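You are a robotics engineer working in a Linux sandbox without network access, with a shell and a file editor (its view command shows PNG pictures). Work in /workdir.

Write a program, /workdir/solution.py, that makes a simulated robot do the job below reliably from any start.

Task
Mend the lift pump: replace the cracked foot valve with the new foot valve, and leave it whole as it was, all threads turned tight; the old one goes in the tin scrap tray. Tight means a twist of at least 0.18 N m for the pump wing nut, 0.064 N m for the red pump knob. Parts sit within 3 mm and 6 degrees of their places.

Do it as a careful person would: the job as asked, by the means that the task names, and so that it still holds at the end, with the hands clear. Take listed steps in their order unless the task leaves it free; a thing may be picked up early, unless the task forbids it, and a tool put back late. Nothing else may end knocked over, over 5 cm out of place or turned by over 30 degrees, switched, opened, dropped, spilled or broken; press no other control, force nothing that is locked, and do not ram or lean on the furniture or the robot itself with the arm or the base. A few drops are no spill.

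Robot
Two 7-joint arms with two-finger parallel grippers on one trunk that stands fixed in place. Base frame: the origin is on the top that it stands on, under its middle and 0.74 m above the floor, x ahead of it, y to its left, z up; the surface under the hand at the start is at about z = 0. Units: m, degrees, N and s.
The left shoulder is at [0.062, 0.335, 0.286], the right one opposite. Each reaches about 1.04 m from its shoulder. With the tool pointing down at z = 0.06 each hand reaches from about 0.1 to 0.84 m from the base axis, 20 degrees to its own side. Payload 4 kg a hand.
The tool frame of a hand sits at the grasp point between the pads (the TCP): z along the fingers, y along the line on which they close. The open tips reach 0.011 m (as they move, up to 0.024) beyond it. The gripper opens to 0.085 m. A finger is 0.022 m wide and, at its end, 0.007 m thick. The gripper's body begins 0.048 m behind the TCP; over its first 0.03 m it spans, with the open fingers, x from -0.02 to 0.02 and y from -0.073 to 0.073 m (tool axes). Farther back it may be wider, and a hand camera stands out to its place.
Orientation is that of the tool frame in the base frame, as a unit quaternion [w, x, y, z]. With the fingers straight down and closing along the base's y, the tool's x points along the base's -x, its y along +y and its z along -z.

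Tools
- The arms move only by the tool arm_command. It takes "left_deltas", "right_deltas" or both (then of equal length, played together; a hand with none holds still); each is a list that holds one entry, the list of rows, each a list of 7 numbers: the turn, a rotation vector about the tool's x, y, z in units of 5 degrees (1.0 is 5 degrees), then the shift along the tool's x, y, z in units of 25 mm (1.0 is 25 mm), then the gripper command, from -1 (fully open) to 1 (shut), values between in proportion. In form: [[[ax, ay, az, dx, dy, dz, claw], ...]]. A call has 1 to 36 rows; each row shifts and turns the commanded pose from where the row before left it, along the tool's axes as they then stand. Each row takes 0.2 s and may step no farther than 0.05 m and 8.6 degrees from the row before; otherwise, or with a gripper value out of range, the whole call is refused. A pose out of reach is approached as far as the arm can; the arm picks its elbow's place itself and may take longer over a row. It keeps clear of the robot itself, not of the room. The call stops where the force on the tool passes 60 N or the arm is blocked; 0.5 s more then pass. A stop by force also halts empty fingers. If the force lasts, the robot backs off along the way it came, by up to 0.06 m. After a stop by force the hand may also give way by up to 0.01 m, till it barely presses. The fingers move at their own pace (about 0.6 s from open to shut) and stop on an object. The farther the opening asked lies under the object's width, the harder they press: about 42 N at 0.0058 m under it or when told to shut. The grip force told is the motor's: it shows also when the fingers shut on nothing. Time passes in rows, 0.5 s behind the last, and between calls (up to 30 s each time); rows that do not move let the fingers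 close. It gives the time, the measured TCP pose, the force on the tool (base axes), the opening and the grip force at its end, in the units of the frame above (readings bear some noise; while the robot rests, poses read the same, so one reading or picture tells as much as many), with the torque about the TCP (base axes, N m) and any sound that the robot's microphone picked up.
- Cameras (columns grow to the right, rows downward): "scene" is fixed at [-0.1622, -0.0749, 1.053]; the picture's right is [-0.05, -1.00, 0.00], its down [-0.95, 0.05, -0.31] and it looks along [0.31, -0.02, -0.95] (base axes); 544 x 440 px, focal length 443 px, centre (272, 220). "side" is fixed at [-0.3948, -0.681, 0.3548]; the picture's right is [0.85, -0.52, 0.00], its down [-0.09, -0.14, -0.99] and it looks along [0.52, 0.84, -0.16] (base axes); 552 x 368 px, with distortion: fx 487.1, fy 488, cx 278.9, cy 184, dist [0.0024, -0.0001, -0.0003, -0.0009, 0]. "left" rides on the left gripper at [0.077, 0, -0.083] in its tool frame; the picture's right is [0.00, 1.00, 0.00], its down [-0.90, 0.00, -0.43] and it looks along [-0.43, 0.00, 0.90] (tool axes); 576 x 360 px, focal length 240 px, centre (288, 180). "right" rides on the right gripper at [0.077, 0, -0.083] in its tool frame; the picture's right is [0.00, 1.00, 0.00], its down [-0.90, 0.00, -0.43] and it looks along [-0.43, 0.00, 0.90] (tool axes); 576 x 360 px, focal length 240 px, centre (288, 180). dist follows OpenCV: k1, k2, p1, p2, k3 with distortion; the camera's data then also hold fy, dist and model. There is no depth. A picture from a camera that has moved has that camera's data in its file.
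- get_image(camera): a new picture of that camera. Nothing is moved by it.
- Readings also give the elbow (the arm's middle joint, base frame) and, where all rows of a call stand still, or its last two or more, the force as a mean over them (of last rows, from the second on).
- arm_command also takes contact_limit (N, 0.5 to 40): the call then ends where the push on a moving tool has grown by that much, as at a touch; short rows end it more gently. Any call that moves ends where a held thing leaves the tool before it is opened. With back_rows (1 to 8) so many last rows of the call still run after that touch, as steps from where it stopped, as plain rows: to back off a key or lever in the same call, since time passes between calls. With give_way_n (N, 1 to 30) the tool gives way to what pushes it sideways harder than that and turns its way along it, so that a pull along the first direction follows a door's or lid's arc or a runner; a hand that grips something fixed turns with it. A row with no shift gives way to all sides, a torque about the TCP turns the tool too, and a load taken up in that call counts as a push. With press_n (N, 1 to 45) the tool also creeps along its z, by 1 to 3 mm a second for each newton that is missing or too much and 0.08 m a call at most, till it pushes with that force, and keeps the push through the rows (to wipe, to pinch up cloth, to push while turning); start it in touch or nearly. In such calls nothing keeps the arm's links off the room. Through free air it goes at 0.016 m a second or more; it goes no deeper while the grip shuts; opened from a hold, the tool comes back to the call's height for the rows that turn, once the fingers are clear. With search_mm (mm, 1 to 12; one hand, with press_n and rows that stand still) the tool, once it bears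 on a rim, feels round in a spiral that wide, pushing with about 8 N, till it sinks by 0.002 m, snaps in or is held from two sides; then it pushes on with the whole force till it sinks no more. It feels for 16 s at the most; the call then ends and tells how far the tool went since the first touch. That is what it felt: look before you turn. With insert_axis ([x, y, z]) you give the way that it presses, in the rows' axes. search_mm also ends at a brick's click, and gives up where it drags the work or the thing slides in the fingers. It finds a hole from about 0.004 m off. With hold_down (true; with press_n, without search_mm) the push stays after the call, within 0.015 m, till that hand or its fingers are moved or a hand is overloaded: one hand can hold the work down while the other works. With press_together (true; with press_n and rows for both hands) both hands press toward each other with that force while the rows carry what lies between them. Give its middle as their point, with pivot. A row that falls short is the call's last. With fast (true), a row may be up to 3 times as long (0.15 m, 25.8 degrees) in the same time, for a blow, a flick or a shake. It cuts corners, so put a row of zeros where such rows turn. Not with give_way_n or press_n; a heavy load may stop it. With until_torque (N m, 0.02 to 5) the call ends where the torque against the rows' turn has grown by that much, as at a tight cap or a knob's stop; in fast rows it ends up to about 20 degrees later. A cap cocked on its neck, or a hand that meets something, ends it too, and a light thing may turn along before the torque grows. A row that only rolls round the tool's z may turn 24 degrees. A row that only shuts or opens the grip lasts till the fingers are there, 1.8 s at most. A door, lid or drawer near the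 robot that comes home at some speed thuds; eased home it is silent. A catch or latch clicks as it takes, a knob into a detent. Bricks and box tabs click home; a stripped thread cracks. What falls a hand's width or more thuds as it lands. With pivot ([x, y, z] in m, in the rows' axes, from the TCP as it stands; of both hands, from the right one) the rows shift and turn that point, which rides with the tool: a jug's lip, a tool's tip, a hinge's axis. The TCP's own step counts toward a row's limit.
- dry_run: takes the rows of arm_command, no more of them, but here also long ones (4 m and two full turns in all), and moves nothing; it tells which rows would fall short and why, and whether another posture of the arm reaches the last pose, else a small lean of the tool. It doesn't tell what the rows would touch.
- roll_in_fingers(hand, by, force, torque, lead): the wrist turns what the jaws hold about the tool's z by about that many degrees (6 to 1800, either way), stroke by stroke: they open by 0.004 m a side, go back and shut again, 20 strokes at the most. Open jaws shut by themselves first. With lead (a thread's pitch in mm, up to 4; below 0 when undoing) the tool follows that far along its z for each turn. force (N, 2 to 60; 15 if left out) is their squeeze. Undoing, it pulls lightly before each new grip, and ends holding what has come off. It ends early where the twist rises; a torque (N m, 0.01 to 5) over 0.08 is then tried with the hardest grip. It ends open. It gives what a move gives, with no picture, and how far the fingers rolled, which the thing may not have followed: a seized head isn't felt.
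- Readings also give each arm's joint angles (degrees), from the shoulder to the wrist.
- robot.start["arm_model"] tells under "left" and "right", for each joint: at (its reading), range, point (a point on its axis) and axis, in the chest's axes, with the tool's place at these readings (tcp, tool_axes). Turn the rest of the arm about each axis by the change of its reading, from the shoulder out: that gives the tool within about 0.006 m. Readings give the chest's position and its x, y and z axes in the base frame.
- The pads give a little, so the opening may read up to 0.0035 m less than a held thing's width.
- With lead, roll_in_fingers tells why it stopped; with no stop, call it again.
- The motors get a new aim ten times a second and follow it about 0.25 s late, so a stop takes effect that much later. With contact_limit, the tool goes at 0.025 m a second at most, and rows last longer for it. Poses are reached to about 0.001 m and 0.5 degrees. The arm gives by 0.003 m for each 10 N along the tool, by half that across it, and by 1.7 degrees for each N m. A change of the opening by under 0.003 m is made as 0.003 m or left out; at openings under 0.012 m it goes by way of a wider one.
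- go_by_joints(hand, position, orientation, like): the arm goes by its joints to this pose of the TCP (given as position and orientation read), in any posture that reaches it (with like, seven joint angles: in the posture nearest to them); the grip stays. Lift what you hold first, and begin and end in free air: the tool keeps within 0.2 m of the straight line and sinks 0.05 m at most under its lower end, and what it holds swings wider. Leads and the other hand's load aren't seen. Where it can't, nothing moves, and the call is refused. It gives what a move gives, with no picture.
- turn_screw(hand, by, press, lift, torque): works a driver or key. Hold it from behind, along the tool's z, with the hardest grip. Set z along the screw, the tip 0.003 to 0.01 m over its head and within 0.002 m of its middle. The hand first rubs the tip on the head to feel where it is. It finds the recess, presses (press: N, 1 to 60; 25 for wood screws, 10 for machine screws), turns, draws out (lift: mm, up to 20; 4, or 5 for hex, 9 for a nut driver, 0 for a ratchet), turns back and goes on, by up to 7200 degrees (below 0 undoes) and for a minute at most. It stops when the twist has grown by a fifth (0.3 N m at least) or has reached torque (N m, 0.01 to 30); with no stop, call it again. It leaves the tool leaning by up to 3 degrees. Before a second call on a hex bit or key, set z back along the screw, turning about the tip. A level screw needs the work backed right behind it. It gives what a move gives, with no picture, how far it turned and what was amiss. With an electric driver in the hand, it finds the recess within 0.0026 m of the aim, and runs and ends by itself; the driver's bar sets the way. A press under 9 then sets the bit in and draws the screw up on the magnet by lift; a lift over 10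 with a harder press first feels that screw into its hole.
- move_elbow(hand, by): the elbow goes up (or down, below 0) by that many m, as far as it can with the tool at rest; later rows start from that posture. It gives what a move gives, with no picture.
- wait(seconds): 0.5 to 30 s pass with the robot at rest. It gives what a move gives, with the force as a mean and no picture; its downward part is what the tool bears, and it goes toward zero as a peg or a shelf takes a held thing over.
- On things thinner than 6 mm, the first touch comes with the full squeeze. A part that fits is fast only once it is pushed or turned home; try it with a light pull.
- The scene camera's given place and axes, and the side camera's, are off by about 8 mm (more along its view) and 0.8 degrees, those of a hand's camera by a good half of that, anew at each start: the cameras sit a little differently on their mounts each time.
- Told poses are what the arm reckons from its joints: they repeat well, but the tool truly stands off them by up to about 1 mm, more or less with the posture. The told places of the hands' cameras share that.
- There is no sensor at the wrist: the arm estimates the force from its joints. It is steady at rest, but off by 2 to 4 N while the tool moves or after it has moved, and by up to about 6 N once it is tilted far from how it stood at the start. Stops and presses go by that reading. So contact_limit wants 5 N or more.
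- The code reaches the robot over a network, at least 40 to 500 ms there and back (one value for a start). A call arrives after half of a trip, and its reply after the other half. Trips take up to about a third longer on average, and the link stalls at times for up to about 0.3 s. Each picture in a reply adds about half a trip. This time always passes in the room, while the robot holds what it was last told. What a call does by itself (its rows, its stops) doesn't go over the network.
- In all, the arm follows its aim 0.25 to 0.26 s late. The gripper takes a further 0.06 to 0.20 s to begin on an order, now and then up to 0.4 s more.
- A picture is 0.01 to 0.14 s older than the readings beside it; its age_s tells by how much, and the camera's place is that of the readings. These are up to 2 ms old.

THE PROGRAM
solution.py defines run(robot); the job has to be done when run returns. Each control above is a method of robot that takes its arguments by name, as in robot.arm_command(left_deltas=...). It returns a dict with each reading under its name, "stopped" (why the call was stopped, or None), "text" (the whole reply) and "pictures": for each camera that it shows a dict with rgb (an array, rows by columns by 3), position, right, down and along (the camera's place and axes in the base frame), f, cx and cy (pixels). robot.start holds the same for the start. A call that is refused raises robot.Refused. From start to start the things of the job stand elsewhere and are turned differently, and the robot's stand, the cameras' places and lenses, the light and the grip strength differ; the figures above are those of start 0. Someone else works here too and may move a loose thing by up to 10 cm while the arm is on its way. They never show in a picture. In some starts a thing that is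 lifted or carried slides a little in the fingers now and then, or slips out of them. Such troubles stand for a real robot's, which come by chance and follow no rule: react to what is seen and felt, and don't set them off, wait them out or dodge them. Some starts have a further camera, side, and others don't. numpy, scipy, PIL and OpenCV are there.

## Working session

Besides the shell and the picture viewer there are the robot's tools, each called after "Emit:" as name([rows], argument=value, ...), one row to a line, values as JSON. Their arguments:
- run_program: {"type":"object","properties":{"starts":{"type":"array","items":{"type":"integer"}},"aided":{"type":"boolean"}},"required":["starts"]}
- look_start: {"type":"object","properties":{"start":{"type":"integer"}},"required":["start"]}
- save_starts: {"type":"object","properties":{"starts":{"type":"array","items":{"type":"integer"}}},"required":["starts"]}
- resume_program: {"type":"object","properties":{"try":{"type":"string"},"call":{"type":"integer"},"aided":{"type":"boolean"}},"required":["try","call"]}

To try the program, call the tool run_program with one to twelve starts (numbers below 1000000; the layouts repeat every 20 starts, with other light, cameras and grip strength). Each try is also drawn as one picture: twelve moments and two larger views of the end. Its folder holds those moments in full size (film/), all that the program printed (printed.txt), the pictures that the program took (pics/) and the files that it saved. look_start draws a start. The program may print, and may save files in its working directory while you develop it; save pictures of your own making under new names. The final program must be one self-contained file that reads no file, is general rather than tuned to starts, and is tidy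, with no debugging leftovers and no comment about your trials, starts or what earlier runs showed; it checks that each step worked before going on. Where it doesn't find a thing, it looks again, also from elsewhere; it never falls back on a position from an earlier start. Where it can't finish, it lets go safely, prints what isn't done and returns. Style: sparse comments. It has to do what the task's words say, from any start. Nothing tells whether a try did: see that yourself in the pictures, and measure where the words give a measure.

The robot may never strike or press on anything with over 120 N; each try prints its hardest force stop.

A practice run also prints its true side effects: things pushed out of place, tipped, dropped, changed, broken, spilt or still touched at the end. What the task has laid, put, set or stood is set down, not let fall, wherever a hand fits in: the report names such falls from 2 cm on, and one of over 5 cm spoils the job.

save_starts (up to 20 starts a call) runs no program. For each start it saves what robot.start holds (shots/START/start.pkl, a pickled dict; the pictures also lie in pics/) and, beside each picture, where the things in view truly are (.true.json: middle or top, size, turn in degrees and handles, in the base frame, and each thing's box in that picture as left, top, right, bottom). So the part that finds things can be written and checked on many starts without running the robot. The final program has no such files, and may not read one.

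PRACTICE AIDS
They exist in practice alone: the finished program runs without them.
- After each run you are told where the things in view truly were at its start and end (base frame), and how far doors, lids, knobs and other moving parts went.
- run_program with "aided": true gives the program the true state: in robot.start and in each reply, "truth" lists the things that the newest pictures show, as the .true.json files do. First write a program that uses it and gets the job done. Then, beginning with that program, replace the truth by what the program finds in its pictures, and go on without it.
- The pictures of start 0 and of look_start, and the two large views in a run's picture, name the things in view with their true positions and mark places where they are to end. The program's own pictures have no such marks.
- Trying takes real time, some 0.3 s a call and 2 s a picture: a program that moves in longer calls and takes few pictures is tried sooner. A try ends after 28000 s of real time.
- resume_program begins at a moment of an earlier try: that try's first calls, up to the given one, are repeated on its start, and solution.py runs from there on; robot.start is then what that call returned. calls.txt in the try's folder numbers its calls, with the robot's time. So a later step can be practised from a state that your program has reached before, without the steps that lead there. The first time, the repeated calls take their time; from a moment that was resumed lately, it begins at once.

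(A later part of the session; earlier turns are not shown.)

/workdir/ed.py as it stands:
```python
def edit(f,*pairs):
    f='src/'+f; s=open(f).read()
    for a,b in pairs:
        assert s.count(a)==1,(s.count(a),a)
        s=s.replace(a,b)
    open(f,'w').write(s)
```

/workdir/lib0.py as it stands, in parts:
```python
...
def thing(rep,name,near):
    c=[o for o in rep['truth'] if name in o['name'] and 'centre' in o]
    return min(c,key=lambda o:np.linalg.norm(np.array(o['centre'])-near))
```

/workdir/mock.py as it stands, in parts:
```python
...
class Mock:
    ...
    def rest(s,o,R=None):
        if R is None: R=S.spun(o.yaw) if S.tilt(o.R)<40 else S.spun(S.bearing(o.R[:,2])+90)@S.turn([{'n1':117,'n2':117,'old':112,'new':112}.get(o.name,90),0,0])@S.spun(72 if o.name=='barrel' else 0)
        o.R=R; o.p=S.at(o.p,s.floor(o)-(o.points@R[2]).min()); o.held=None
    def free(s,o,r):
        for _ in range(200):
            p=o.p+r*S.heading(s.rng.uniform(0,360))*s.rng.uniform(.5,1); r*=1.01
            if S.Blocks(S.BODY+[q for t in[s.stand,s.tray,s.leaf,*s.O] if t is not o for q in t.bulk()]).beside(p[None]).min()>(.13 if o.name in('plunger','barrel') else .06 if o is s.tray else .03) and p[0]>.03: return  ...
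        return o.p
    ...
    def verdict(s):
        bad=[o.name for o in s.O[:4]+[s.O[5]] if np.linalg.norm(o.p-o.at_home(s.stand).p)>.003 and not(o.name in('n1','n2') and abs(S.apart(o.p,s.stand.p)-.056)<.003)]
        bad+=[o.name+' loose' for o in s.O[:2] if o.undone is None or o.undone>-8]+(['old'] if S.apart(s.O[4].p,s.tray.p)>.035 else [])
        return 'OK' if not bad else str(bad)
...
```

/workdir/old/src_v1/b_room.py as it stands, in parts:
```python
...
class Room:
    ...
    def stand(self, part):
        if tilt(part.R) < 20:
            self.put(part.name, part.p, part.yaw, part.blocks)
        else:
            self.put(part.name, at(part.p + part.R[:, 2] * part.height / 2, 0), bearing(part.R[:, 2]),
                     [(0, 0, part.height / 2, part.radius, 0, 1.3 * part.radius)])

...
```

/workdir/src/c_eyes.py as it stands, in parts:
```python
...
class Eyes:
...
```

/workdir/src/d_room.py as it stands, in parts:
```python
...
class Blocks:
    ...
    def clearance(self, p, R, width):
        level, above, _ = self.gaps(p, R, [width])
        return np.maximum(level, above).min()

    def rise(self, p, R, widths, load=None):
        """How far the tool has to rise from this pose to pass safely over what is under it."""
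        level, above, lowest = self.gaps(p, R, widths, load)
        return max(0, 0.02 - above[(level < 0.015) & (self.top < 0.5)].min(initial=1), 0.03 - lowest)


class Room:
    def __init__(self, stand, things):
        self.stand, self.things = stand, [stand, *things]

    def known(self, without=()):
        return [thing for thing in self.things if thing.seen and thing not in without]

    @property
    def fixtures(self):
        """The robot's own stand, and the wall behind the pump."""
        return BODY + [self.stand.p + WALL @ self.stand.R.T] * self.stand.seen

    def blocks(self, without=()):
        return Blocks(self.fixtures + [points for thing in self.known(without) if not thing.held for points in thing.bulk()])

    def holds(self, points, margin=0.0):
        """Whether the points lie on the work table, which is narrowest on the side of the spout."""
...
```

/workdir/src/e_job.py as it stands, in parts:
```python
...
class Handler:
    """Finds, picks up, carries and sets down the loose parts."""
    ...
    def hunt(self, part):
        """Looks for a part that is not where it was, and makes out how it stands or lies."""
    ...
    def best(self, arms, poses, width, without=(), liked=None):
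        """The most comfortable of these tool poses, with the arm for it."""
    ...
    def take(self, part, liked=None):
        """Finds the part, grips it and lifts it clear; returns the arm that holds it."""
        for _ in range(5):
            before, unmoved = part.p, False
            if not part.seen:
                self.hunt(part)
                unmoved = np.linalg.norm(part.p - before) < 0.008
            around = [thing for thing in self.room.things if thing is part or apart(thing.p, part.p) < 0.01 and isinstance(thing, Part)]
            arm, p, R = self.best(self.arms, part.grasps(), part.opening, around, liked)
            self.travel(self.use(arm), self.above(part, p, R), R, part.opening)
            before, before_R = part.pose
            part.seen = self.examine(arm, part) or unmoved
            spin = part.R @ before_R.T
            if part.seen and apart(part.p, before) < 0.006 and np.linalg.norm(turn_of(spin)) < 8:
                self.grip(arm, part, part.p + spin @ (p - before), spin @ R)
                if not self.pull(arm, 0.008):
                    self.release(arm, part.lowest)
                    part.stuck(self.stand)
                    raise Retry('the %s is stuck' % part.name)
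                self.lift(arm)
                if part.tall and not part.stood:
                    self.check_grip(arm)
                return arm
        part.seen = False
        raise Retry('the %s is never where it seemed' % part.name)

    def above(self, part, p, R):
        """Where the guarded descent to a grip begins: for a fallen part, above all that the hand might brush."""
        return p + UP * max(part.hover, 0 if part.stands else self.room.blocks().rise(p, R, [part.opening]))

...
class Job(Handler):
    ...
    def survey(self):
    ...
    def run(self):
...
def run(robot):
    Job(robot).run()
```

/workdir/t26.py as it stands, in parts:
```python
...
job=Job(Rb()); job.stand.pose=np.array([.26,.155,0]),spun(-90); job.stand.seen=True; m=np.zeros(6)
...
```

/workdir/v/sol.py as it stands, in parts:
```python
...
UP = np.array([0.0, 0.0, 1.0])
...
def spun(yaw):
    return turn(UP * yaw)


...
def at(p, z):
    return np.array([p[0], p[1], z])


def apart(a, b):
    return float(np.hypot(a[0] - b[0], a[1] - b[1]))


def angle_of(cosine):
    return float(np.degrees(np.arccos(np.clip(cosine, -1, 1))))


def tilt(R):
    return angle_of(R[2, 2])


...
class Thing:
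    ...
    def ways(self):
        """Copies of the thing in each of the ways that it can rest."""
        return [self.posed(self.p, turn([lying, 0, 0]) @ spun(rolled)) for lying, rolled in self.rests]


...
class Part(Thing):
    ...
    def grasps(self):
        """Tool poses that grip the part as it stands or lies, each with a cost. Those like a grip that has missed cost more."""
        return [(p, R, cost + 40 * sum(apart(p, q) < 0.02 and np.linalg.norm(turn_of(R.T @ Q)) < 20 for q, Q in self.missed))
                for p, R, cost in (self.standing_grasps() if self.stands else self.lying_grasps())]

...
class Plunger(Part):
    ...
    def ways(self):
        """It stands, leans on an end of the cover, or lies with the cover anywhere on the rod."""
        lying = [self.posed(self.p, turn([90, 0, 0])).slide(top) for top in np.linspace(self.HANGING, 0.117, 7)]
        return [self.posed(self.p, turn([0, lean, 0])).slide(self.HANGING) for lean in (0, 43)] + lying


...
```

```bash
cd /workdir && cat ed.py && cat build.py && sed -n 1,400p mock.py
```

```text
def edit(f,*pairs):
    f='src/'+f; s=open(f).read()
    for a,b in pairs:
        assert s.count(a)==1,(s.count(a),a)
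        s=s.replace(a,b)
    open(f,'w').write(s)
"""build.py [final | dev [hookfile] | resume RUN STEP [hookfile]]"""
import sys, pickle, base64
a=sys.argv[1:] or ['final']
src=''.join(open('src/%s.py'%n).read() for n in('a_base','b_parts','c_eyes','d_room','e_job'))
if a[0]!='final':
    for line,call in(("            push, way = -ahead @ arm.force, ahead @ (arm.p - start)\n","            self.felt(nut, push, way, wing)\n"),("            push = heading(nut.yaw + by - 90) @ arm.force\n","            log('   spin %.0f push %.1f' % (by - seat, push))\n")):
        assert line in src; src=src.replace(line,line+call)
    src+=open('src/z_dev.py').read()
    rest=a[1:]
    if a[0]=='resume':
        k=int(a[2].split(':')[0]); n,blob=pickle.load(open('runs/%s/snaps.pkl'%a[1],'rb'))[k]; rest=a[3:]
        if ':' in a[2]: n=int(a[2].split(':')[1]); blob=next(q['state'] for q in pickle.load(open('runs/%s/shots.pkl'%a[1],'rb')) if q['n']==n)
        st={s+key:v for s in('left','right') for key,v in(('_orientation',[1,0,0,0]),('_position',[0,0,0]),('_wrist_force',[0,0,0]),('_finger_gap',0),('_joint angles',[0]*7),('_elbow',[0,0,0]))}; st['stopped']=None
        src+='\nSNAP = %r\n'%((k,n,base64.b64encode(blob),st),); print('resume at call',n)
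    for f in rest: src+='\n'+open(f).read()
open('solution.py','w').write(src); compile(src,'solution.py','exec')
import sys, json, pickle, numpy as np, io, contextlib, time, traceback, types, cv2
from scipy.spatial.transform import Rotation as Rot
S=types.ModuleType('S'); exec(compile(''.join(open('src/%s.py'%n).read() for n in('a_base','b_parts','c_eyes','d_room','e_job')),'v/sol.py','exec'),S.__dict__)
open('v/sol.py','w').write(''.join(open('src/%s.py'%n).read() for n in('a_base','b_parts','c_eyes','d_room','e_job')))
def layout(s):
    T={}
    for cam in ('scene','side','left','right'):
        for o in json.load(open('shots/%d/pics/000_%s.true.json'%(s,cam)))['things']:
            T.setdefault(o['name'],o); o.setdefault('centre',o.get('top'))
    return T
COL=[(50,105,70),(125,45,40),(170,125,45),(22,22,22),(130,123,108),(70,68,64),(215,210,190)]
class Refused(Exception): pass
class Mock:
    Refused=Refused
    def __init__(s,n,trouble=''):
        s.start=pickle.load(open('shots/%d/start.pkl'%(n%20),'rb')); L=layout(n%20); s.t=0; s.notes=[]; s.pics=s.calls=0; s.rng=np.random.default_rng(n); s.trouble=trouble; s.ev=[]
        s.A={k:dict(p=np.array(s.start[k+'_position']),R=S.DOWN.copy(),w=.085,gap=.085,hold=None,F=np.zeros(3)) for k in('left','right')}
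        s.stand,s.tray,s.leaf=S.Stand(),S.Tray(),S.Leaflet()
        for t,nm in((s.stand,'pump cover'),(s.tray,'tin scrap tray'),(s.leaf,'leaflet')): t.pose=S.at(L[nm]['centre'],0),S.spun(L[nm]['yaw'])
        s.O=[t.at_home(s.stand) for t in(S.Nut('n1',.056),S.Nut('n2',-.056),S.Plunger(),S.Barrel(),S.Valve('old',S.BLACK),S.Valve('new',S.BRASS))]
        s.O[5].p=S.at(L['new foot valve']['centre'],0); s.mount={k:s.rng.normal(0,1,6)*[.003,.003,.008,.3,.3,.3] for k in('scene','left','right')}
        s.grips=0; s.drop=s.rng.integers(1,13) if 'd' in trouble else 0; s.move=s.rng.integers(5,12) if 'm' in trouble else -1; s.fuse=None
        s.start.update(s.rep())
    def note(s,t):
        if not any(n.split(' t')[0]==t for n in s.notes): s.notes.append(t+' t%.0f'%s.t)
    def rep(s,why=None):
        r=dict(stopped=why,time_s=s.t,text=''); s.calls+=1
        for k,a in s.A.items():
            x,y,z,w=Rot.from_matrix(a['R']).as_quat(); sg=1 if k=='right' else -1
            j7=S.wrap(180+sg*(S.yaw_lean(a['R']@S.DOWN)[0]-S.bearing(a['p']-np.array([.062,-.335*sg,0]))))
            r.update({k+'_position':list(a['p']),k+'_orientation':[w,x,y,z],k+'_wrist_force':list(a['F']),k+'_finger_gap':a['gap'],k+'_joint angles':[0]*6+[j7],k+'_elbow':[0,0,1]})
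        return r
    def reach(s,k):
        a=s.A[k]; d=np.linalg.norm(a['p']-.3095*a['R'][:,2]-np.array([.062,.335 if k=='left' else -.335,.286]))
        if not .243<d<.73: s.note('reach %s'%k)
    def hit(s,k):
        a=s.A[k]; tip=a['p']+a['R'][:,2]*.024
        for t in [s.stand,s.tray,s.leaf,*s.O,None]:
            if t is not None and (t is a['hold'] or (isinstance(t,S.Part) and S.apart(t.p+t.R[:,2]*t.waist,tip)<.035) or (t is s.stand and S.apart(t.p,tip)<.1) or (t is s.O[2] and S.apart(t.p,tip)<.1)): continue
            B=S.Blocks(t.bulk() if t else S.BODY); lv,ab,_=B.gaps(a['p'],a['R'],[a['gap']],a['hold'])
            if np.maximum(lv,ab).min()<-.006 and not(t is s.tray and a['hold'] is s.O[4]): s.note('hit %s %s'%(k[0],t.name if t else 'body'))
    def go_by_joints(s,hand,position,orientation,like):
        w,x,y,z=orientation; a=s.A[hand]; a.update(p=np.array(position),R=Rot.from_quat([x,y,z,w]).as_matrix()); s.t+=3.5; s.reach(hand); s.hit(hand)
        if a['hold']: a['hold'].pose=a['hold'].pose_in(a['p'],a['R'])
        return s.rep()
    def wait(s,seconds): s.t+=seconds; return s.rep()
    def dry_run(s,**k): s.calls+=1; return {}
    def get_image(s,camera):
        s.pics+=1; pic=dict(s.start['pictures'][camera])
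        if camera!='scene':
            a=s.A[camera]; al=np.array([-.43,0,.903]); pic.update(position=a['p']+a['R']@[.077,0,-.083],right=a['R'][:,1],down=a['R']@np.cross(al,[0,1,0]),along=a['R']@al)
        v=S.View.__new__(S.View); v.focal=np.array([pic['f']]*2); v.middle=np.array([pic['cx'],pic['cy']]); v.mount=s.mount[camera]
        v.told=np.array(pic['position'],float),np.array([pic[k] for k in('right','down','along')],float).T
        h,w=pic['rgb'].shape[:2]; im=np.empty((h*2,w*2,3),np.uint8); im[:]=(175,165,140); tb=s.tray.bulk(); eye,ax=v.frame()
        sh=[(s.leaf.p+s.leaf.patch(-210,210,-165,165)@s.leaf.R.T,6)]+s.leaf.placed()[:-1]+sorted([(tb[4],4)]+[(q,5) for q in tb[:4]]+[x for t in[s.stand,*s.O] for x in t.placed()],key=lambda x:x[0][:,2].max())
        if camera!='scene': sh+=[(a['p']+q@a['R'].T,3) for q in S.fingers(a['gap'])]
        for q,c in sh:
            if ((q-eye)@ax[:,2]).max()>.01: cv2.fillConvexPoly(im,cv2.convexHull(np.round(np.clip(v.project(q)*2-.5,-3e4,3e4)*8).astype(np.int32)),COL[c],cv2.LINE_8,3)
        pic['rgb']=s.last=cv2.resize(im,(w,h),interpolation=cv2.INTER_AREA); return dict(pictures={camera:pic})
    def floor(s,o):
        if o.name[0]=='n' and o.name!='new':
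            for x in(.056,-.056):
                d=S.apart(o.p,s.stand.p+x*s.stand.R[:,0])
                if d<.008 and o.p[2]>.14: return .148 if d<.0012 else .15
        if S.apart(o.p,s.stand.p)<.008: return (.052 if o.name=='plunger' else .03) if S.apart(o.p,s.stand.p)<.002 else (.12 if o.name=='plunger' else .034)
        q=np.abs((o.p-s.stand.p)@s.stand.R); 
        if q[0]<.1 and q[1]<.06: return .03 if q[0]<.07 and q[1]<.035 else .018
        return .004 if S.apart(o.p,s.tray.p)<.04 else 0
    def rest(s,o,R=None):
        if R is None: R=S.spun(o.yaw) if S.tilt(o.R)<40 else S.spun(S.bearing(o.R[:,2])+90)@S.turn([{'n1':117,'n2':117,'old':112,'new':112}.get(o.name,90),0,0])@S.spun(72 if o.name=='barrel' else 0)
        o.R=R; o.p=S.at(o.p,s.floor(o)-(o.points@R[2]).min()); o.held=None
    def free(s,o,r):
        for _ in range(200):
            p=o.p+r*S.heading(s.rng.uniform(0,360))*s.rng.uniform(.5,1); r*=1.01
            if S.Blocks(S.BODY+[q for t in[s.stand,s.tray,s.leaf,*s.O] if t is not o for q in t.bulk()]).beside(p[None]).min()>(.13 if o.name in('plunger','barrel') else .06 if o is s.tray else .03) and p[0]>.03: return p
        return o.p
    def arm_command(s,left_deltas=None,right_deltas=None,**o):
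        k='left' if left_deltas else 'right'; rows=(left_deltas or right_deltas)[0]; a=s.A[k]; s.t+=.7
        assert 1<=len(rows)<=36
        if 'search_mm' in o:
            h=a['hold']; tg=min([s.stand.p+x*s.stand.R[:,0] for x in(0,.056,-.056)],key=lambda p:S.apart(p,h.p)); s.t+=5; s.ev.append('search')
            if S.apart(tg,h.p)>.0045: return s.rep()
            p=h.p; h.p=S.at(tg,p[2]); h.p[2]=max(s.floor(h),p[2]-.04); a['p']=a['p']+h.p-p; return s.rep('stopped in row 2: it sank and bears again')
        for i,r in enumerate(rows):
            rv=np.array(r[:3])*5; d=np.array(r[3:6])*.025
            assert np.linalg.norm(d)<=.05 and abs(r[6])<=1 and np.linalg.norm(rv)<=8.6,r
            s.t+=max(.2,np.linalg.norm(d)/.025 if 'contact_limit' in o else 0); R0=a['R']; t0=a['p']+R0[:,2]*.024
            a['p']=a.pop('cmd',a['p'])+a['R']@d; a['R']=a['R']@S.turn(rv); a['w']=(1-r[6])*.085/2; s.reach(k); s.hit(k); tip=a['p']+a['R'][:,2]*.024; a['F']=np.zeros(3)
            if a['hold'] and a['w']>a['gap']:
                h=a['hold']; a['hold']=None; z=h.p[2]+(h.points@h.R[2]).min()
                if getattr(h,'undone',None) is None: s.rest(h)
                h.held=None
                if z-h.p[2]>.006: s.note('fell %s'%h.name)
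                if h.name=='plunger' and h.p[2]>.04: h.slide(.09)
                s.fuse=None
            if not a['hold']:
                for h in s.O:
                    wd=h.width if h.stands else .038 if h.name in('n1','n2') else h.width
                    if a['w']<wd<a['gap'] and (np.linalg.norm(h.p+S.UP*h.tips-tip)<.008 if h.stands else min(np.linalg.norm(h.p+h.R[:,2]*z-tip) for z in(h.waist,h.points[:,2].max()-h.waist))<.008+h.width/4):
                        if getattr(h,'undone',None) is None: h.p=h.p+a['R'][:,1]*((tip-h.p-h.R[:,2]*(h.tips if h.stands else h.waist))@a['R'][:,1])
                        h.held=a['R'].T@(h.p-a['p']),a['R'].T@h.R; a['hold']=h; a['gap']=wd; s.t+=.5; s.grips+=1; s.fuse=s.rng.integers(4,14) if s.grips==s.drop else None; break
                else: a['gap']=a['w']
                if s.move==s.grips and not a['hold'] and a['p'][2]>.12:
                    c=[h for h in(s.tray,*s.O) if h.p[2]<.002 and not(h is s.tray and s.O[4].p[2]<.01)] or [s.leaf]; h=c[s.rng.integers(len(c))]; h.p=S.at(s.free(h,.1),0); h.R=S.spun(s.rng.uniform(-30,30))@h.R; s.move=-1; s.ev.append("moved "+h.name+str(np.round((h.p-s.stand.p)@s.stand.R,2)))
                for h in s.O[:2]:
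                    if h.undone is not None and a['w']<.002 and .015<S.apart(tip,h.p)<.029 and tip[2]<h.p[2]+.02:
                        da=S.wrap(S.bearing(tip-h.p)-S.bearing(t0-h.p)); gap=(np.sign(da)*(h.yaw-S.bearing(tip-h.p))+20)%180-20
                        if gap<33 and abs(da)>.5 and 'v' in s.trouble and h.undone<100: print('wing moved',h.name,round(h.undone),'da %.1f gap %.1f'%(da,gap))
                        if gap<33 and abs(da)>.5: h.R=S.spun(np.sign(da)*(33-gap))@h.R; h.undone+=np.sign(da)*(33-gap); h.p=S.at(h.p,.142+max(h.undone,0)/360e3)
                        if gap<34 and h.undone<12: a['F']=S.heading(S.bearing(tip-h.p)+90)*(12-h.undone)*.7
            h=a['hold']
            if h:
                p,R=h.pose_in(a['p'],a['R']); why=None
                if h.name=='plunger' and S.tilt(R)<30: h.slide(max(.049,.142-p[2]) if S.apart(p,s.stand.p)<.01 else .049)
                if h.name in('n1','n2'):
                    da=S.wrap(S.yaw_lean(R)[0]-h.yaw)
                    if h.undone is not None:
                        h.undone+=da
                        if h.undone>2160: h.undone=None
                        else: a['cmd']=a['p']; a['p']=a['p']+S.UP*(h.p[2]-p[2]); p[2]=h.p[2]
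                    elif da<-1 and .14<p[2]<.1487 and abs(S.apart(p,s.stand.p)-.056)<.002: h.undone=2160+da
                h.pose=p,R; low=p[2]+(h.points@R[2]).min(); f=s.floor(h)
                if low<f-1e-4 and 'contact_limit' in o:
                    a['p']=a['p']+S.UP*(f-low); h.p=p+S.UP*(f-low); return s.rep("stopped in row %d: on the row's line"%(i+1))
                if low<f-.004: s.note('rammed %s'%h.name)
                if low>f+.015 and getattr(h,'undone',None) is None:
                    if 's' in s.trouble and s.rng.random()<.02:
                        T=S.turn([0,s.rng.normal(0,3),0]); c=np.array([0,0,.017]); h.held=c+T@(h.held[0]-c)+[s.rng.normal(0,.002),0,s.rng.uniform(0,.003)],T@h.held[1]; s.ev.append('slid')
                    if s.fuse is not None:
                        s.fuse-=1
                        if s.fuse<0:
                            s.fuse=None; a['hold']=None; a['gap']=0; h.p=s.free(h,.06); w=h.ways(); w=w[s.rng.integers(len(w))]; h.shapes=w.shapes; s.rest(h,S.spun(s.rng.uniform(0,360))@w.R); s.ev.append('drop %s %d'%(h.name,S.tilt(h.R)))
                            return s.rep('stopped in row %d: the held thing left the tool'%(i+1))
        return s.rep()
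    def verdict(s):
        bad=[o.name for o in s.O[:4]+[s.O[5]] if np.linalg.norm(o.p-o.at_home(s.stand).p)>.003 and not(o.name in('n1','n2') and abs(S.apart(o.p,s.stand.p)-.056)<.003)]
        bad+=[o.name+' loose' for o in s.O[:2] if o.undone is None or o.undone>-8]+(['old'] if S.apart(s.O[4].p,s.tray.p)>.035 else [])
        return 'OK' if not bad else str(bad)
def one(a):
    n,tr,verbose=a; cv2.setNumThreads(1); m=Mock(n,tr); out=io.StringIO(); t=time.time()
    try:
        with contextlib.redirect_stdout(sys.stdout if verbose else out): S.run(m)
    except Exception as e: out.write(''.join(traceback.format_exc().splitlines(True)[-7:]))
    if verbose: cv2.imwrite('v/a.png',m.last[...,::-1])
    print(n,m.verdict(),'t%.0f'%m.t,'p%d c%d g%d'%(m.pics,m.calls,m.grips),'%.0fs'%(time.time()-t),m.notes[:4] or '',[e for e in m.ev if e not in('slid','search')] or '',out.getvalue()[-1500:].replace('The pump is mended.\n','').replace('Trying again: ','').replace('\n',' | ')[:520].split('Not done')[0],flush=True)
if __name__=='__main__':
    from multiprocessing import Pool
    ns=list(eval(sys.argv[1])); tr=sys.argv[2] if len(sys.argv)>2 else ''
    with Pool(2) as P: P.map(one,[(n,tr,len(ns)==1) for n in ns],1)
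```

```bash
cd /workdir && cat t39.py t31.py fv.py t35.py t34.py
```

```text
"""recognition of leaning parts in the mock"""
import sys, mock, numpy as np, cv2, time
S=mock.S
def one(n):
    cv2.setNumThreads(1); m=mock.Mock(n); job=S.Job(m); job.survey(); out=[]
    for k,part,far in ((2,job.plunger,(0.3,0.1)),(3,job.barrel,(-0.3,0.1))):
        h=m.O[k]; h.p=S.at(m.stand.p+m.stand.R@[*far,0],0); h.shapes=h.ways()[0].shapes; part.pose=h.pose; part.shapes=h.shapes
    for k,part in ((3,job.barrel),(2,job.plunger),(5,job.new),(0,job.nuts[0])):
        h=m.O[k]; h.undone=None; keep=h.pose,part.pose
        for _ in range(2):
            for _ in range(100):
                p=S.at(m.stand.p+m.rng.uniform(-.17,.17,3),0); d=S.Blocks(S.BODY+[q for t in[m.stand,m.tray,m.leaf,*m.O] if t is not h for q in t.bulk()]).beside(p[None]).min()
                if (0.035<d<0.07 if part.tall else 0.015<d<0.03) and p[0]>.08: break
            R=S.spun(m.rng.uniform(0,360))@S.turn([m.rng.uniform(15,70),0,0])@S.spun(m.rng.uniform(0,360))
            h.pose=S.at(p,-(h.points@R[2]).min()),R; part.p=h.p+[.02,0,.1]; t=time.time()
            try: job.hunt(part); e=np.linalg.norm(part.p+part.R[:,2]*part.waist-h.p-h.R[:,2]*h.waist); a=S.angle_of(part.R[:,2]@h.R[:,2])
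            except S.Failed: e=a=99
            ok=e<(.008 if part.tall else .005) and a<(15 if part.tall else 30)
            out.append((part.name[:5],ok,time.time()-t))
            if not ok and len(sys.argv)>2: print(n,part.name,'tilt %.0f -> %.0f e %.1f a %.0f'%(S.tilt(h.R),S.tilt(part.R),e*1e3,a),flush=True)
        h.pose,part.pose=keep; part.shapes=h.shapes; part.seen=True
    return out
if __name__=='__main__':
    R=sum(map(one,range(int(sys.argv[1]))),[])
    for key in sorted({r[0] for r in R}):
        a=np.array([r[1:] for r in R if r[0]==key]); print(key,int(a[:,0].sum()),'/',len(a),'%.1fs'%a[:,1].mean())
import sys, mock, numpy as np, cv2, time
S=mock.S
def one(n):
    cv2.setNumThreads(1); m=mock.Mock(n); job=S.Job(m); job.survey(); out=[]
    for k,part in ((5,job.new),(0,job.nuts[0])):
        h=m.O[k]; h.undone=None
        for w in h.ways()+h.ways()[1:2]:
            h.p=S.at(m.stand.p,0); h.p=m.free(h,.12); m.rest(h,S.spun(m.rng.uniform(0,360))@w.R); part.p=h.p+[.02,0,.1]; t=time.time()
            try: job.hunt(part); e=np.linalg.norm(part.mark-h.mark); a=S.angle_of(part.R[:,2]@h.R[:,2])
            except S.Failed: e=a=99
            out.append((part.name[:5],round(S.tilt(h.R)),e<.004 and a<20,time.time()-t))
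            h.R=np.eye(3)
    return out
if __name__=='__main__':
    from multiprocessing import Pool
    with Pool(2) as P: R=sum(P.map(one,range(int(sys.argv[1])),1),[])
    for key in sorted({r[:2] for r in R}):
        a=np.array([r[2:] for r in R if r[:2]==key]); print(key,int(a[:,0].sum()),'/',len(a),'%.1fs'%a[:,1].mean())
"""views and a hand-made job state from a run of the final program"""
from dv import *
import glob, json
def pics(run):
    calls=[l.split() for l in open('runs/%s/calls.txt'%run)]
    gi=[int(c[0]) for c in calls if c[3]=='get_image']
    fs=[f for f in sorted(glob.glob('runs/%s/pics/*.png'%run)) if '/000_' not in f]
    out={}
    for n,f in zip(gi,fs):
        d=json.load(open(f[:-4]+'.json')); d=d.get('camera',d) if isinstance(d.get('camera'),dict) else d
        d['rgb']=np.array(Image.open(f).convert('RGB')); d['side']=f[:-4].split('_')[-1]; out[n]=d
    return out
def tool(pic):
    al=np.array([-.43,0,.903]); al/=np.linalg.norm(al); C=np.array([[0,1,0],np.cross(al,[0,1,0]),al]).T
    A=np.array([pic[k] for k in('right','down','along')],float).T; R=Rotation.from_matrix(A@C.T).as_matrix()
    return np.array(pic['position'])-R@[.077,0,-.083],R
class Run:
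    def __init__(s,run,pump,yaw,circle):
        s.P=pics(run); s.rb=Rb(); s.job=job=Job(s.rb)
        fitted=[job.plunger,job.barrel,*job.nuts]
        th=Thing('pump',[sh for part in fitted for sh in part.at_home(job.stand).placed()]+job.stand.shapes); th.pose=at(pump,0),spun(yaw)
        views=[s.view(n) for n in circle]; th=job.eyes.fit(th,views,3*LEVEL,calibrate=True); th=job.eyes.fit(th,views,calibrate=True,stages=(120,260))
        job.stand.pose,job.stand.seen=th.pose,True; job.worker=job.active; print('pump',th.p,th.yaw,job.eyes.match(th,views))
        if hasattr(job,'hole'): job.hole.pose,job.hole.seen=th.pose,True
    def put(s,thing,p,yaw,z=0):
        thing.pose,thing.seen=(at(p,z),spun(yaw)),True
    def view(s,n,gap=OPEN):
        pic=s.P[n]; arm=next((a for a in s.job.arms if a.side==pic['side']),None)
        if arm: (arm.p,arm.R),arm.gap=tool(pic),gap; arm.aim,arm.aim_R=arm.p,arm.R; s.job.active=arm
        s.rb.pic=pic; v=s.job.eyes.look(arm); v.rgb=pic['rgb']; return v
def say(t): return 'None' if t is None else '%s %s y%.0f t%.0f low%.1f'%(t.name,np.round(t.p*1e3,1),t.yaw,tilt(t.R),t.lowest*1e3)
def study(job,part,guess,views):
    middle,size=guess.p+guess.R@centre_of(guess.points),np.linalg.norm(np.ptp(guess.points,axis=0)); E=job.eyes
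    near=[E.search(part,views[k:]+views[:k],lambda spot:apart(spot,middle)<0.04+size/2+middle[2])[1] for k in(0,1)]
    score,found=E.best([E.fit(g,views) for g in(guess,*near) if g],views); free,floor=E.fit(found,views,FREE),job.room.surface(middle)-.004-.004*part.tall
    print('  study %.2f'%score,say(found))
    for guesses,margin in(([free],.06*found.stands),(E.leaning(free,views),.06)):
        a,askew=E.best([g for g in guesses if g.lowest>floor],views); print('     askew %.2f'%a,say(askew))
        if askew and a>score+margin: score,found=a,askew
    return found
def plan(job,part):
    around=[t for t in job.room.things if t is part or apart(t.p,part.p)<0.01 and isinstance(t,Part)]
    a,p,R=job.best(job.arms,part.grasps(),part.opening,around,None); yaw,lean=yaw_lean(R@DOWN)
    print('  plan',a.side,np.round(p*1e3,1),'yaw %.0f (pump%+.0f) lean %.0f free %.1f above %.0f'%(yaw,wrap(yaw-job.stand.yaw),tilt(R@DOWN),job.room.blocks(around).clearance(p,R,part.opening)*1e3,job.above(part,p,R)[2]*1e3)); return a,p,R
from fv import *
P=pics('044_start243'); print([(n,p['side']) for n,p in P.items()][:8])
r=Run('044_start243',(0.455,0.09),180,(11,14,17)); job=r.job
r.put(job.tray,(0.675,0.172),-170); r.put(job.leaflet,(0.524,-0.305),-174); r.put(job.plunger,(0.53,0.255),-165)
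r.put(job.nuts[0],(0.395,0.207),-89); r.put(job.nuts[1],(0.456,-0.031),90); r.put(job.new,(0.454,0.089),0,0.03)
b=job.barrel; ims=[]
for n0,ns,ex in((296,(299,302,305),(308,311,314,317)),(326,(329,332,335),(338,341,344,347))):
    b.seen=False; v=r.view(n0); sc,g=job.eyes.search(b,[v]); print(n0,sc,say(g))
    vs=[r.view(n) for n in ns]; f=study(job,b,g,vs); b.pose=f.pose; b.seen=True; plan(job,b)
    ims+=[overlay(w,f.placed(),around(w,f,70),2.5) for w in vs]
    for n in ex:
        w=r.view(n,.075); sc,f=job.eyes.best([job.eyes.fit(b,[w])],[w]); b.pose=f.pose; print('   ex',n,'%.2f'%sc,say(f)); plan(job,b)
    ims+=[overlay(w,f.placed(),around(w,f,70),2.5)]
sheet(ims,4)
from fv import *
r=Run('044_start246',(0.21,0.055),-90,(11,14,17)); job=r.job
job.stand.p=at(job.stand.p,3e-17)
r.put(job.tray,(0.315,0.228),-63); r.put(job.leaflet,(0.62,-0.005),-89); r.put(job.plunger,(0.299,-0.14),-121); r.put(job.barrel,(0.420,0.115),-112)
r.put(job.nuts[0],(0.33,0.054),179); r.put(job.nuts[1],(0.331,-0.02),-137); r.put(job.new,(0.073,-0.187),0)
old=job.old; print('surface',job.room.surface(job.stand.p))
for n0,ns in((116,(119,122,125)),(141,(144,147,150))):
    old.seen=False; v=r.view(n0); sc,g=job.eyes.search(old,[v]); print(n0,sc,say(g))
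    vs=[r.view(n) for n in ns]; f=study(job,old,g,vs); old.pose=f.pose; old.seen=True; plan(job,old)
```

```bash
cd /workdir && export OMP_NUM_THREADS=1 OPENBLAS_NUM_THREADS=1 && python3 - <<'E'
from ed import edit
edit('d_room.py',('''    @property
    def fixtures(self):''','''    def stack(self, part):
        """The part, and the parts that it is in or on."""
        return [thing for thing in self.things if isinstance(thing, Part) and apart(thing.p, part.p) < 0.01]

    @property
    def fixtures(self):'''))
edit('e_job.py',('''            around = [thing for thing in self.room.things if thing is part or apart(thing.p, part.p) < 0.01 and isinstance(thing, Part)]
            arm, p, R = self.best(self.arms, part.grasps(), part.opening, around, liked)''','''            arm, p, R = self.best(self.arms, part.grasps(), part.opening, self.room.stack(part), liked)'''),
('''        """Where the guarded descent to a grip begins: for a fallen part, above all that the hand might brush."""
        return p + UP * max(part.hover, 0 if part.stands else self.room.blocks().rise(p, R, [part.opening]))''',
'''        """Where the guarded descent to a grip begins: for a fallen or hemmed-in part, above all that the hand might brush."""
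        roomy = part.stands and self.room.blocks(self.room.stack(part)).clearance(p, R, part.opening) > 0.002
        return p + UP * max(part.hover, 0 if roomy else self.room.blocks().rise(p, R, [part.opening]))'''))
E
cat > t40.py <<'E'
import sys, mock, numpy as np, io, contextlib
S=mock.S
orig=S.Handler.above; L=[]
def above(self,part,p,R):
    c=self.room.blocks(self.room.stack(part)).clearance(p,R,part.opening); q=orig(self,part,p,R)
    L.append((part.name[:7],round(part.p[2],2),round(c*1e3,1),round((q[2]-p[2])*1e3))); return q
S.Handler.above=above
for n in eval(sys.argv[1]):
    m=mock.Mock(n); S.run(m); print(n,m.verdict(),sorted(set(l for l in L if l[2]<6))); L.clear()
E
time python3 t40.py "range(0,20,3)"
```

```text
The pump is mended.
0 OK [('first w', np.float64(0.15), np.float64(-2.4), 79), ('second ', np.float64(0.15), np.float64(-2.6), 79)]
The pump is mended.
3 OK [('first w', np.float64(0.15), np.float64(-2.7), 79), ('second ', np.float64(0.15), np.float64(-2.4), 79)]
The pump is mended.
6 OK [('first w', np.float64(0.15), np.float64(-2.5), 79), ('second ', np.float64(0.15), np.float64(-2.3), 79)]
The pump is mended.
9 OK [('first w', np.float64(0.15), np.float64(-2.7), 79), ('second ', np.float64(0.15), np.float64(-2.6), 79)]
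The pump is mended.
12 OK [('first w', np.float64(0.15), np.float64(-2.6), 79), ('second ', np.float64(0.15), np.float64(-2.5), 79)]
The pump is mended.
15 OK [('first w', np.float64(0.15), np.float64(-2.5), 79), ('second ', np.float64(0.15), np.float64(-2.4), 79)]
The pump is mended.
18 OK [('first w', np.float64(0.15), np.float64(-2.6), 79), ('second ', np.float64(0.15), np.float64(-2.5), 79)]
real	1m15.228s
user	1m12.955s
sys	0m2.508s
```

```bash
cd /workdir && export OMP_NUM_THREADS=1 OPENBLAS_NUM_THREADS=1 && python3 - <<'E'
from ed import edit
edit('e_job.py',('''.clearance(p, R, part.opening) > 0.002
''','''.clearance(p + UP * part.hover, R, part.opening) > 0.005
'''))
E
sed -i 's/clearance(p,R,part.opening); q/clearance(p+S.UP*part.hover,R,part.opening); q/; s/l\[2\]<6/l[2]<15/' t40.py
time python3 t40.py "range(0,20,2)" 2>&1 | sed 's/np.float64//g' | grep -v mended
```

```text
0 OK [('cracked', (0.03), (13.7), 50), ('first w', (0.15), (9.9), 50), ('second ', (0.15), (9.9), 50)]
2 OK [('cracked', (0.03), (13.7), 50), ('first w', (0.15), (9.9), 50), ('second ', (0.15), (9.9), 50)]
4 OK [('cracked', (0.03), (13.6), 50), ('cracked', (0.03), (13.7), 50), ('first w', (0.15), (9.9), 50), ('second ', (0.15), (9.9), 50)]
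6 OK [('cracked', (0.03), (13.6), 50), ('cracked', (0.03), (13.7), 50), ('first w', (0.15), (9.9), 50), ('second ', (0.15), (9.9), 50)]
8 OK [('cracked', (0.03), (13.6), 50), ('cracked', (0.03), (13.7), 50), ('first w', (0.15), (9.9), 50), ('second ', (0.15), (9.9), 50)]
10 OK [('cracked', (0.03), (13.6), 50), ('cracked', (0.03), (13.7), 50), ('first w', (0.15), (9.9), 50), ('second ', (0.15), (9.9), 50)]
12 OK [('cracked', (0.03), (13.6), 50), ('cracked', (0.03), (13.7), 50), ('first w', (0.15), (9.9), 50), ('second ', (0.15), (9.9), 50)]
14 OK [('cracked', (0.03), (13.6), 50), ('cracked', (0.03), (13.7), 50), ('first w', (0.15), (9.9), 50), ('second ', (0.15), (9.9), 50)]
16 OK [('cracked', (0.03), (13.6), 50), ('cracked', (0.03), (13.7), 50), ('first w', (0.15), (9.9), 50), ('second ', (0.15), (9.9), 50)]
18 OK [('cracked', (0.03), (13.6), 50), ('cracked', (0.03), (13.7), 50), ('first w', (0.15), (9.9), 50), ('second ', (0.15), (9.9), 50)]
real	1m48.618s
user	1m45.512s
sys	0m3.508s
```

```bash
cd /workdir && export OMP_NUM_THREADS=1 OPENBLAS_NUM_THREADS=1 && time python3 t31.py 8
```

```text
('first', 0) 8 / 8 1.9s
('first', 90) 14 / 16 2.3s
('first', 117) 8 / 8 2.2s
('new v', 0) 8 / 8 1.9s
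('new v', 112) 16 / 16 1.9s
('new v', 180) 8 / 8 2.2s
real	1m25.326s
user	2m43.639s
sys	0m3.386s
```

```bash
cd /workdir && nproc && export OMP_NUM_THREADS=1 OPENBLAS_NUM_THREADS=1 && cat > t41.py <<'E'
import sys, mock, numpy as np, cv2, time
S=mock.S
if len(sys.argv)>2: S.Eyes.leaning=lambda *a: []
def one(n):
    cv2.setNumThreads(1); m=mock.Mock(n); job=S.Job(m); job.survey(); out=[]
    for k,part,far in ((2,job.plunger,(0.3,0.1)),(3,job.barrel,(-0.3,0.1))):
        h=m.O[k]; h.p=S.at(m.stand.p+m.stand.R@[*far,0],0); h.shapes=h.ways()[0].shapes; part.pose=h.pose; part.shapes=h.shapes
    for k,part in ((0,job.nuts[0]),(3,job.barrel),(2,job.plunger)):
        h=m.O[k]; h.undone=None; keep=h.pose,part.pose,h.shapes
        for w in (h.ways()+h.ways()[1:2])[:6]:
            h.p=S.at(m.stand.p,0); h.p=m.free(h,.14); h.shapes=w.shapes; m.rest(h,S.spun(m.rng.uniform(0,360))@w.R); part.p=h.p+[.02,0,.1]; t=time.time()
            try: job.hunt(part); e=np.linalg.norm(part.p+part.R[:,2]*part.waist-h.p-h.R[:,2]*h.waist); a=S.angle_of(part.R[:,2]@h.R[:,2])
            except S.Failed: e=a=99
            ok=e<.004 and a<20
            if not ok: print(n,part.name,'tilt %.0f -> %.0f e %.1f a %.0f'%(S.tilt(h.R),S.tilt(part.R),e*1e3,a),flush=True)
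            out.append((part.name[:5],round(S.tilt(h.R)),ok,time.time()-t))
            h.R=np.eye(3)
        h.pose,part.pose,h.shapes=keep; part.shapes=h.shapes; part.seen=True
    return out
if __name__=='__main__':
    from multiprocessing import Pool
    with Pool(2) as P: R=sum(P.map(one,range(int(sys.argv[1])),1),[])
    for key in sorted({r[:2] for r in R}):
        a=np.array([r[2:] for r in R if r[:2]==key]); print(key,int(a[:,0].sum()),'/',len(a),'%.1fs'%a[:,1].mean())
E
time python3 t41.py 8; time python3 t41.py 8 off
```

```text
2
4 plunger tilt 90 -> 43 e 99000.0 a 99
('barre', 0) 8 / 8 3.2s
('barre', 90) 32 / 32 3.0s
('barre', 180) 8 / 8 2.9s
('first', 0) 8 / 8 2.0s
('first', 90) 16 / 16 2.1s
('first', 117) 8 / 8 1.9s
('plung', 0) 8 / 8 5.2s
('plung', 43) 8 / 8 4.1s
('plung', 90) 31 / 32 4.5s
4 plunger tilt 90 -> 43 e 99000.0 a 99
('barre', 0) 8 / 8 2.6s
('barre', 90) 32 / 32 2.1s
('barre', 180) 8 / 8 2.1s
('first', 0) 8 / 8 1.4s
('first', 90) 16 / 16 1.4s
('first', 117) 8 / 8 1.3s
('plung', 0) 8 / 8 3.4s
('plung', 43) 8 / 8 2.9s
('plung', 90) 31 / 32 3.0s
real	3m56.294s
user	7m38.401s
sys	0m4.383s

real	2m52.002s
user	5m31.640s
sys	0m4.464s
```

```bash
cd /workdir && cat dv.py && cat src/z_dev.py && ls runs | tr '\n' ' ' | fold -w 200
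```

```text
"""helpers for dev shots"""
import numpy as np, cv2, pickle, types, sys
from PIL import Image, ImageDraw
from mont import mont
exec(''.join(open('src/%s.py'%n).read() for n in ('a_base','b_parts','c_eyes','d_room','e_job')))
class Rb:
    Refused=Exception
    start={s+k:v for s in('left','right') for k,v in(('_orientation',[1,0,0,0]),('_position',[0,0,0]),('_wrist_force',[0,0,0]),('_finger_gap',0),('_joint angles',[0]*7),('_elbow',[0,0,0]))}; start['stopped']=None
    def get_image(s,camera): return dict(pictures={camera:s.pic})
def load(run):
    S=pickle.load(open('runs/%s/shots.pkl'%run,'rb'))
    for s in S: s['pic']['rgb']=cv2.imdecode(s['pic']['png'],1)[...,::-1].copy()
    return {s['n']:s for s in S}
def job_at(sh):
    rb=Rb(); job=Job(rb); S=pickle.loads(sh['state'])
    for t,d in zip(job.room.things,S['things']):
        keep=t.shapes; t.__dict__.update(d)
        if not isinstance(t,Plunger): t.shapes=keep
    for a,d in zip(job.arms,S['arms']): a.__dict__.update(d,load=next((t for t in job.room.things if t.name==d['load']),None))
    by={a.side:a for a in job.arms}; job.eyes.mounts.update(S['mounts']); job.worker,job.active=by.get(S['worker']),by.get(S['active'])
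    rb.pic=sh['pic']; v=job.eyes.look(by.get(sh['side'])); v.rgb=sh['pic']['rgb']
    return job,v
def overlay(v,shapes,crop=None,k=2,cover=True,layers=False):
    src=v.rgb
    if layers:
        c=v.colours; src=np.clip((c[...,0:1]*(0,200,0)+c[...,1:2]*(220,0,0)+c[...,2:3]*(230,200,0)+c[...,3:4]*(120,120,255)+v.glare[...,None]*(90,90,90)),0,255).astype(np.uint8)
    im=cv2.resize(src,None,fx=k,fy=k,interpolation=cv2.INTER_CUBIC)
    for pts,c in list(shapes)+([(p,5) for p in v.cover] if cover else []):
        h=cv2.convexHull(np.round(np.clip(v.project(pts)*k-.5,-3e4,3e4)*8).astype(np.int32))
        cv2.polylines(im,[h],True,[(255,255,0),(0,255,255),(0,0,255),(255,0,255),(255,255,255),(255,0,0)][c],1,cv2.LINE_AA,3)
    if crop is not None: x,y,w,h=[int(c*k) for c in crop]; im=im[max(y,0):max(y,0)+h,max(x,0):max(x,0)+w]
    return Image.fromarray(im)
def around(v,thing,r=50):
    c=v.project(thing.p+thing.R@centre_of(thing.points)); return (c[0]-r,c[1]-r,2*r,2*r)
def sheet(ims,cols,out='v/a.png',labels=None):
    w=max(i.width for i in ims); h=max(i.height for i in ims); M=Image.new('RGB',(w*cols,h*-(-len(ims)//cols)))
    for k,i in enumerate(ims):
        M.paste(i,(k%cols*w,k//cols*h))
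        if labels: ImageDraw.Draw(M).text((k%cols*w+2,k//cols*h+2),str(labels[k]),fill=(255,255,255))
    M.save(out)


import base64, pickle, time, traceback
SNAP = None
HOOK = None
LOG = open('log.txt', 'w')


class Spy:
    def __init__(s, robot):
        s.r, s.n, s.t, s.truth, s.shots, s.job, s.snaps, s.tag = robot, 0, 0, None, [], None, {}, ''
        s.start, s.Refused, s.last = robot.start, robot.Refused, {}

    def __getattr__(s, name):
        def f(**k):
            try:
                r = getattr(s.r, name)(**k)
            except s.Refused as e:
                s.n += 1
                log('REFUSED', name, str(e)[:300])
                raise
            s.n += 1
            s.t, s.reply = r.get('time_s', s.t), r if 'right_position' in r else getattr(s, 'reply', None)
            if name == 'get_image':
                s.truth, pic = r.get('truth'), dict(r['pictures'][k['camera']])
                pic['png'] = cv2.imencode('.png', pic.pop('rgb')[..., ::-1])[1]
                arm = next((a for a in s.job.arms if a.side == k['camera']), None)
                for o in s.truth or []:
                    if 'centre' in o and 'nut' not in o['name']:
                        old = s.last.get(o['name'])
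                        if old and apart(old['centre'], o['centre']) > 0.006 and abs(old['centre'][2] - o['centre'][2]) < 0.03 and max(old['foot_top_z'][0], o['foot_top_z'][0]) < 0.002:
                            log('MOVED?', o['name'], old['centre'], old['yaw'], old['tilt'], o['centre'], o['yaw'], o['tilt'])
                        s.last[o['name']] = o
                s.shots.append(dict(n=s.n, tag=s.tag, side=k['camera'], pic=pic, truth=s.truth, state=state(s.job), t=s.t,
                                    p=arm and arm.p, R=arm and arm.R, gap=arm and arm.gap))
            elif r.get('stopped'):
                log('   stop:', r['stopped'][:150])
            if name == 'dry_run' and any('short' in key for key in r):
                log('   dry:', r['text'][:300].replace('\n', ' '))
            heard = re.search(r'(?i)(sound|heard|microphone)[^\n]*', r.get('text', '')) if name != 'get_image' else None
            if heard:
                log('   sound:', heard.group(0)[:100])
            return r
        return f


def log(*a):
    print(SPY.n, '%.0fs' % SPY.t, *a, file=LOG, flush=True)


def state(job):
    keep = lambda o, skip: {k: v for k, v in o.__dict__.items() if k not in skip}
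    return pickle.dumps(dict(things=[keep(t, ()) for t in job.room.things], arms=[dict(keep(a, ('robot', 'load')), load=a.load and a.load.name) for a in job.arms],
                             mounts=job.eyes.mounts, worker=job.worker and job.worker.side, active=job.active and job.active.side))


def restore(job, blob):
    S = pickle.loads(blob)
    for t, d in zip(job.room.things, S['things']):
        t.__dict__.update(d)
    for a, d in zip(job.arms, S['arms']):
        a.__dict__.update(d, load=next((t for t in job.room.things if t.name == d['load']), None))
    by = {a.side: a for a in job.arms}
    job.eyes.mounts.update(S['mounts'])
    job.worker, job.active = by.get(S['worker']), by.get(S['active'])


def off(thing):
    key = {'pump': 'pump cover', 'scrap tray': 'tin scrap tray', 'cracked valve': 'cracked', 'new valve': 'new foot', 'barrel': 'barrel',
           'plunger': 'pump plunger', 'leaflet': 'leaflet'}.get(thing.name, 'wing nut')
    me = '%s %s y%.0f t%.0f' % (thing.name, np.round(thing.p * 1000, 1), thing.yaw, tilt(thing.R))
    c = [o for o in SPY.truth or [] if key in o['name'] and 'centre' in o]
    if not c:
        return me
    o = min(c, key=lambda o: np.linalg.norm(o['centre'] - thing.p))
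    mid = thing.p + thing.R @ {'barrel': (0, -0.0195, 0.045), 'plunger': (0, 0, 0.067), 'wing nut': (0, 0, 0.011), 'cracked': (0, 0, 0.011), 'new foot': (0, 0, 0.011),
                               'pump plunger': (0, 0, 0.067), 'pump cover': (0, 0, 0.142), 'tin scrap tray': (0, 0, 0.012), 'leaflet': (0, 0, 0.133)}[key]
    yaw = next((q['yaw'] for q in SPY.truth if 'cover' in q['name']), o['yaw']) if thing.name == 'plunger' else o['yaw']
    return me + ' ERR %s dy%.1f (true y%.0f t%.0f)' % (np.round((mid - o['centre']) * 1000, 1), wrap(thing.yaw - yaw, 180), yaw, o['tilt'])


def traced(cls, name):
    inner = getattr(cls, name)

    def outer(self, *a, **k):
        part = next((x for x in a if isinstance(x, Thing)), None) or next((x.load for x in a if isinstance(x, Arm)), None)
        SPY.tag, t0 = name + ' ' + (part.name if part else ''), time.process_time()
        try:
            r = inner(self, *a, **k)
        except Exception as e:
            log(name, 'RAISED', type(e).__name__, e)
            raise
        arm = self.active
        log(name, '->', round(float(r), 4) if isinstance(r, (bool, float, np.bool_)) else '', off(part) if part else '',
            '| %s g%.1f F%s' % (arm.side[0], arm.gap * 1000, np.round(arm.force).astype(int)) if arm else '', 'cpu%.1f' % (time.process_time() - t0))
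        if name == 'survey':
            for t in (self.stand, self.tray, self.leaflet, self.new, *self.nuts):
                log('  ', off(t), t.seen)
            log('   mounts', {k: np.round(m * [1e3, 1e3, 1e3, 1, 1, 1], 1).tolist() for k, m in self.eyes.mounts.items()})
        if HOOK:
            HOOK(self, name, part)
        return r
    outer.__name__ = name
    setattr(cls, name, outer)


for name in ('survey', 'hunt', 'study', 'examine', 'grip', 'check_grip', 'lower', 'release', 'stand_up', 'recover', 'find_tray', 'pull', 'insert',
             'cover_is_down', 'press_cover', 'start_thread', 'fasten', 'spin_down', 'push_wing'):
    traced(Job, name)
_best, _tray, _attempt = Eyes.best, Eyes.tray, Job.attempt


def best(self, things, views):
    r = _best(self, things, views)
    if r[1]:
        log('     match %.2f of %d %s' % (r[0], len(things), r[1].name))
    return r


def tray(self, *a):
    r = _tray(self, *a)
    log('     tray %.2f' % r[0], r[1] and np.round(r[1][0] * 1000))
    return r


def attempt(self, step, *args):
    SPY.k += 1
    if SNAP and SPY.k < SNAP[0]:
        return
    log('== step', SPY.k, step.__name__, *[a.name for a in args])
    SPY.snaps[SPY.k] = SPY.n, state(self)
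    return _attempt(self, step, *args)


Eyes.best, Eyes.tray, Job.attempt = best, tray, attempt
SHOOT = False


def felt(self, nut, push, way, wing):
    arm, stud, W = self.worker, self.home(nut), spun(wing)
    F, T = np.array(arm.force), np.array(SPY.reply[arm.side + '_ft_torque'])
    tips, yaw = (arm.p + TIP * arm.R[:, 2] - stud) @ W * 1000, ''
    if SHOOT:
        SPY.tag = 'felt'
        self.eyes.look(arm)
        o = [o for o in SPY.truth if 'wing nut' in o['name'] and apart(o['centre'], stud) < 0.01]
        yaw = o and 'true %.0f (pump %.0f)' % (wrap(o[0]['yaw'] - wing, 180), wrap(o[0]['yaw'] - self.stand.yaw, 180))
    log('   felt push %.1f way %.1f lag %s F%s twist %.2f tips %s' % (push, way * 1000, np.round((arm.p - arm.aim) @ W * 1000, 1), np.round(F @ W, 1), (T + np.cross(arm.p - stud, F))[2], np.round(tips, 1)), yaw)


Job.felt = felt


def run(robot):
    global SPY
    SPY = Spy(robot)
    SPY.k = -1
    if SNAP:
        SPY.n, SPY.start = SNAP[1], SNAP[3]
    SPY.job = job = Job(SPY)
    if SNAP:
        restore(job, base64.b64decode(SNAP[2]))
    try:
        job.run()
    except Exception:
        log(traceback.format_exc())
        print(traceback.format_exc()[-600:])
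    finally:
        pickle.dump(SPY.shots, open('shots.pkl', 'wb'))
        pickle.dump(SPY.snaps, open('snaps.pkl', 'wb'))
002_start0 003_start0 004_start0 005_start0 006_start0 007_start0 008_start0 009_start0 010_start0 011_start0 012_start0 013_start0 013_start100 013_start20 013_start40 013_start60 013_start80 014_sta
rt0 015_start0 016_start0 017_start0 018_start1 018_start4 018_start5 018_start7 019_start0 019_start7 020_start7 021_start0 021_start15 021_start7 021_start8 022_start0 022_start15 022_start7 022_sta
rt8 023_start0 024_start0 025_start0 026_start0 026_start3 027_start0 028_start0 029_start0 030_start1 030_start10 030_start2 030_start23 030_start4 030_start6 031_start11 031_start12 031_start13 031_
start14 031_start16 031_start17 031_start18 031_start19 031_start25 031_start27 031_start28 031_start9 032_start13 032_start14 032_start16 032_start17 032_start18 032_start19 032_start2 032_start28 03
2_start3 032_start9 033_start19 034_start1 034_start11 034_start12 034_start16 034_start2 034_start3 034_start5 034_start8 035_start11 035_start12 035_start13 035_start2 035_start3 035_start5 035_star
t7 035_start8 036_start200 036_start201 036_start202 036_start203 036_start204 036_start205 036_start206 036_start207 036_start208 036_start209 037_start202 037_start203 037_start205 037_start209 038_
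start203 039_start202 039_start203 039_start207 039_start208 039_start210 039_start213 040_start220 040_start221 040_start222 040_start223 040_start224 040_start225 040_start226 040_start227 040_start
228 040_start229 041_start228 041_start230 041_start231 041_start232 041_start233 041_start234 041_start235 041_start236 041_start237 041_start238 041_start239 042_start14 042_start202 042_start205 04
2_start221 042_start222 042_start226 042_start228 042_start233 042_start239 042_start7 043_start239 044_start240 044_start241 044_start242 044_start243 044_start244 044_start245 044_start246 044_start
247 044_start248 044_start249 044_start250 044_start251 045_start242 
```

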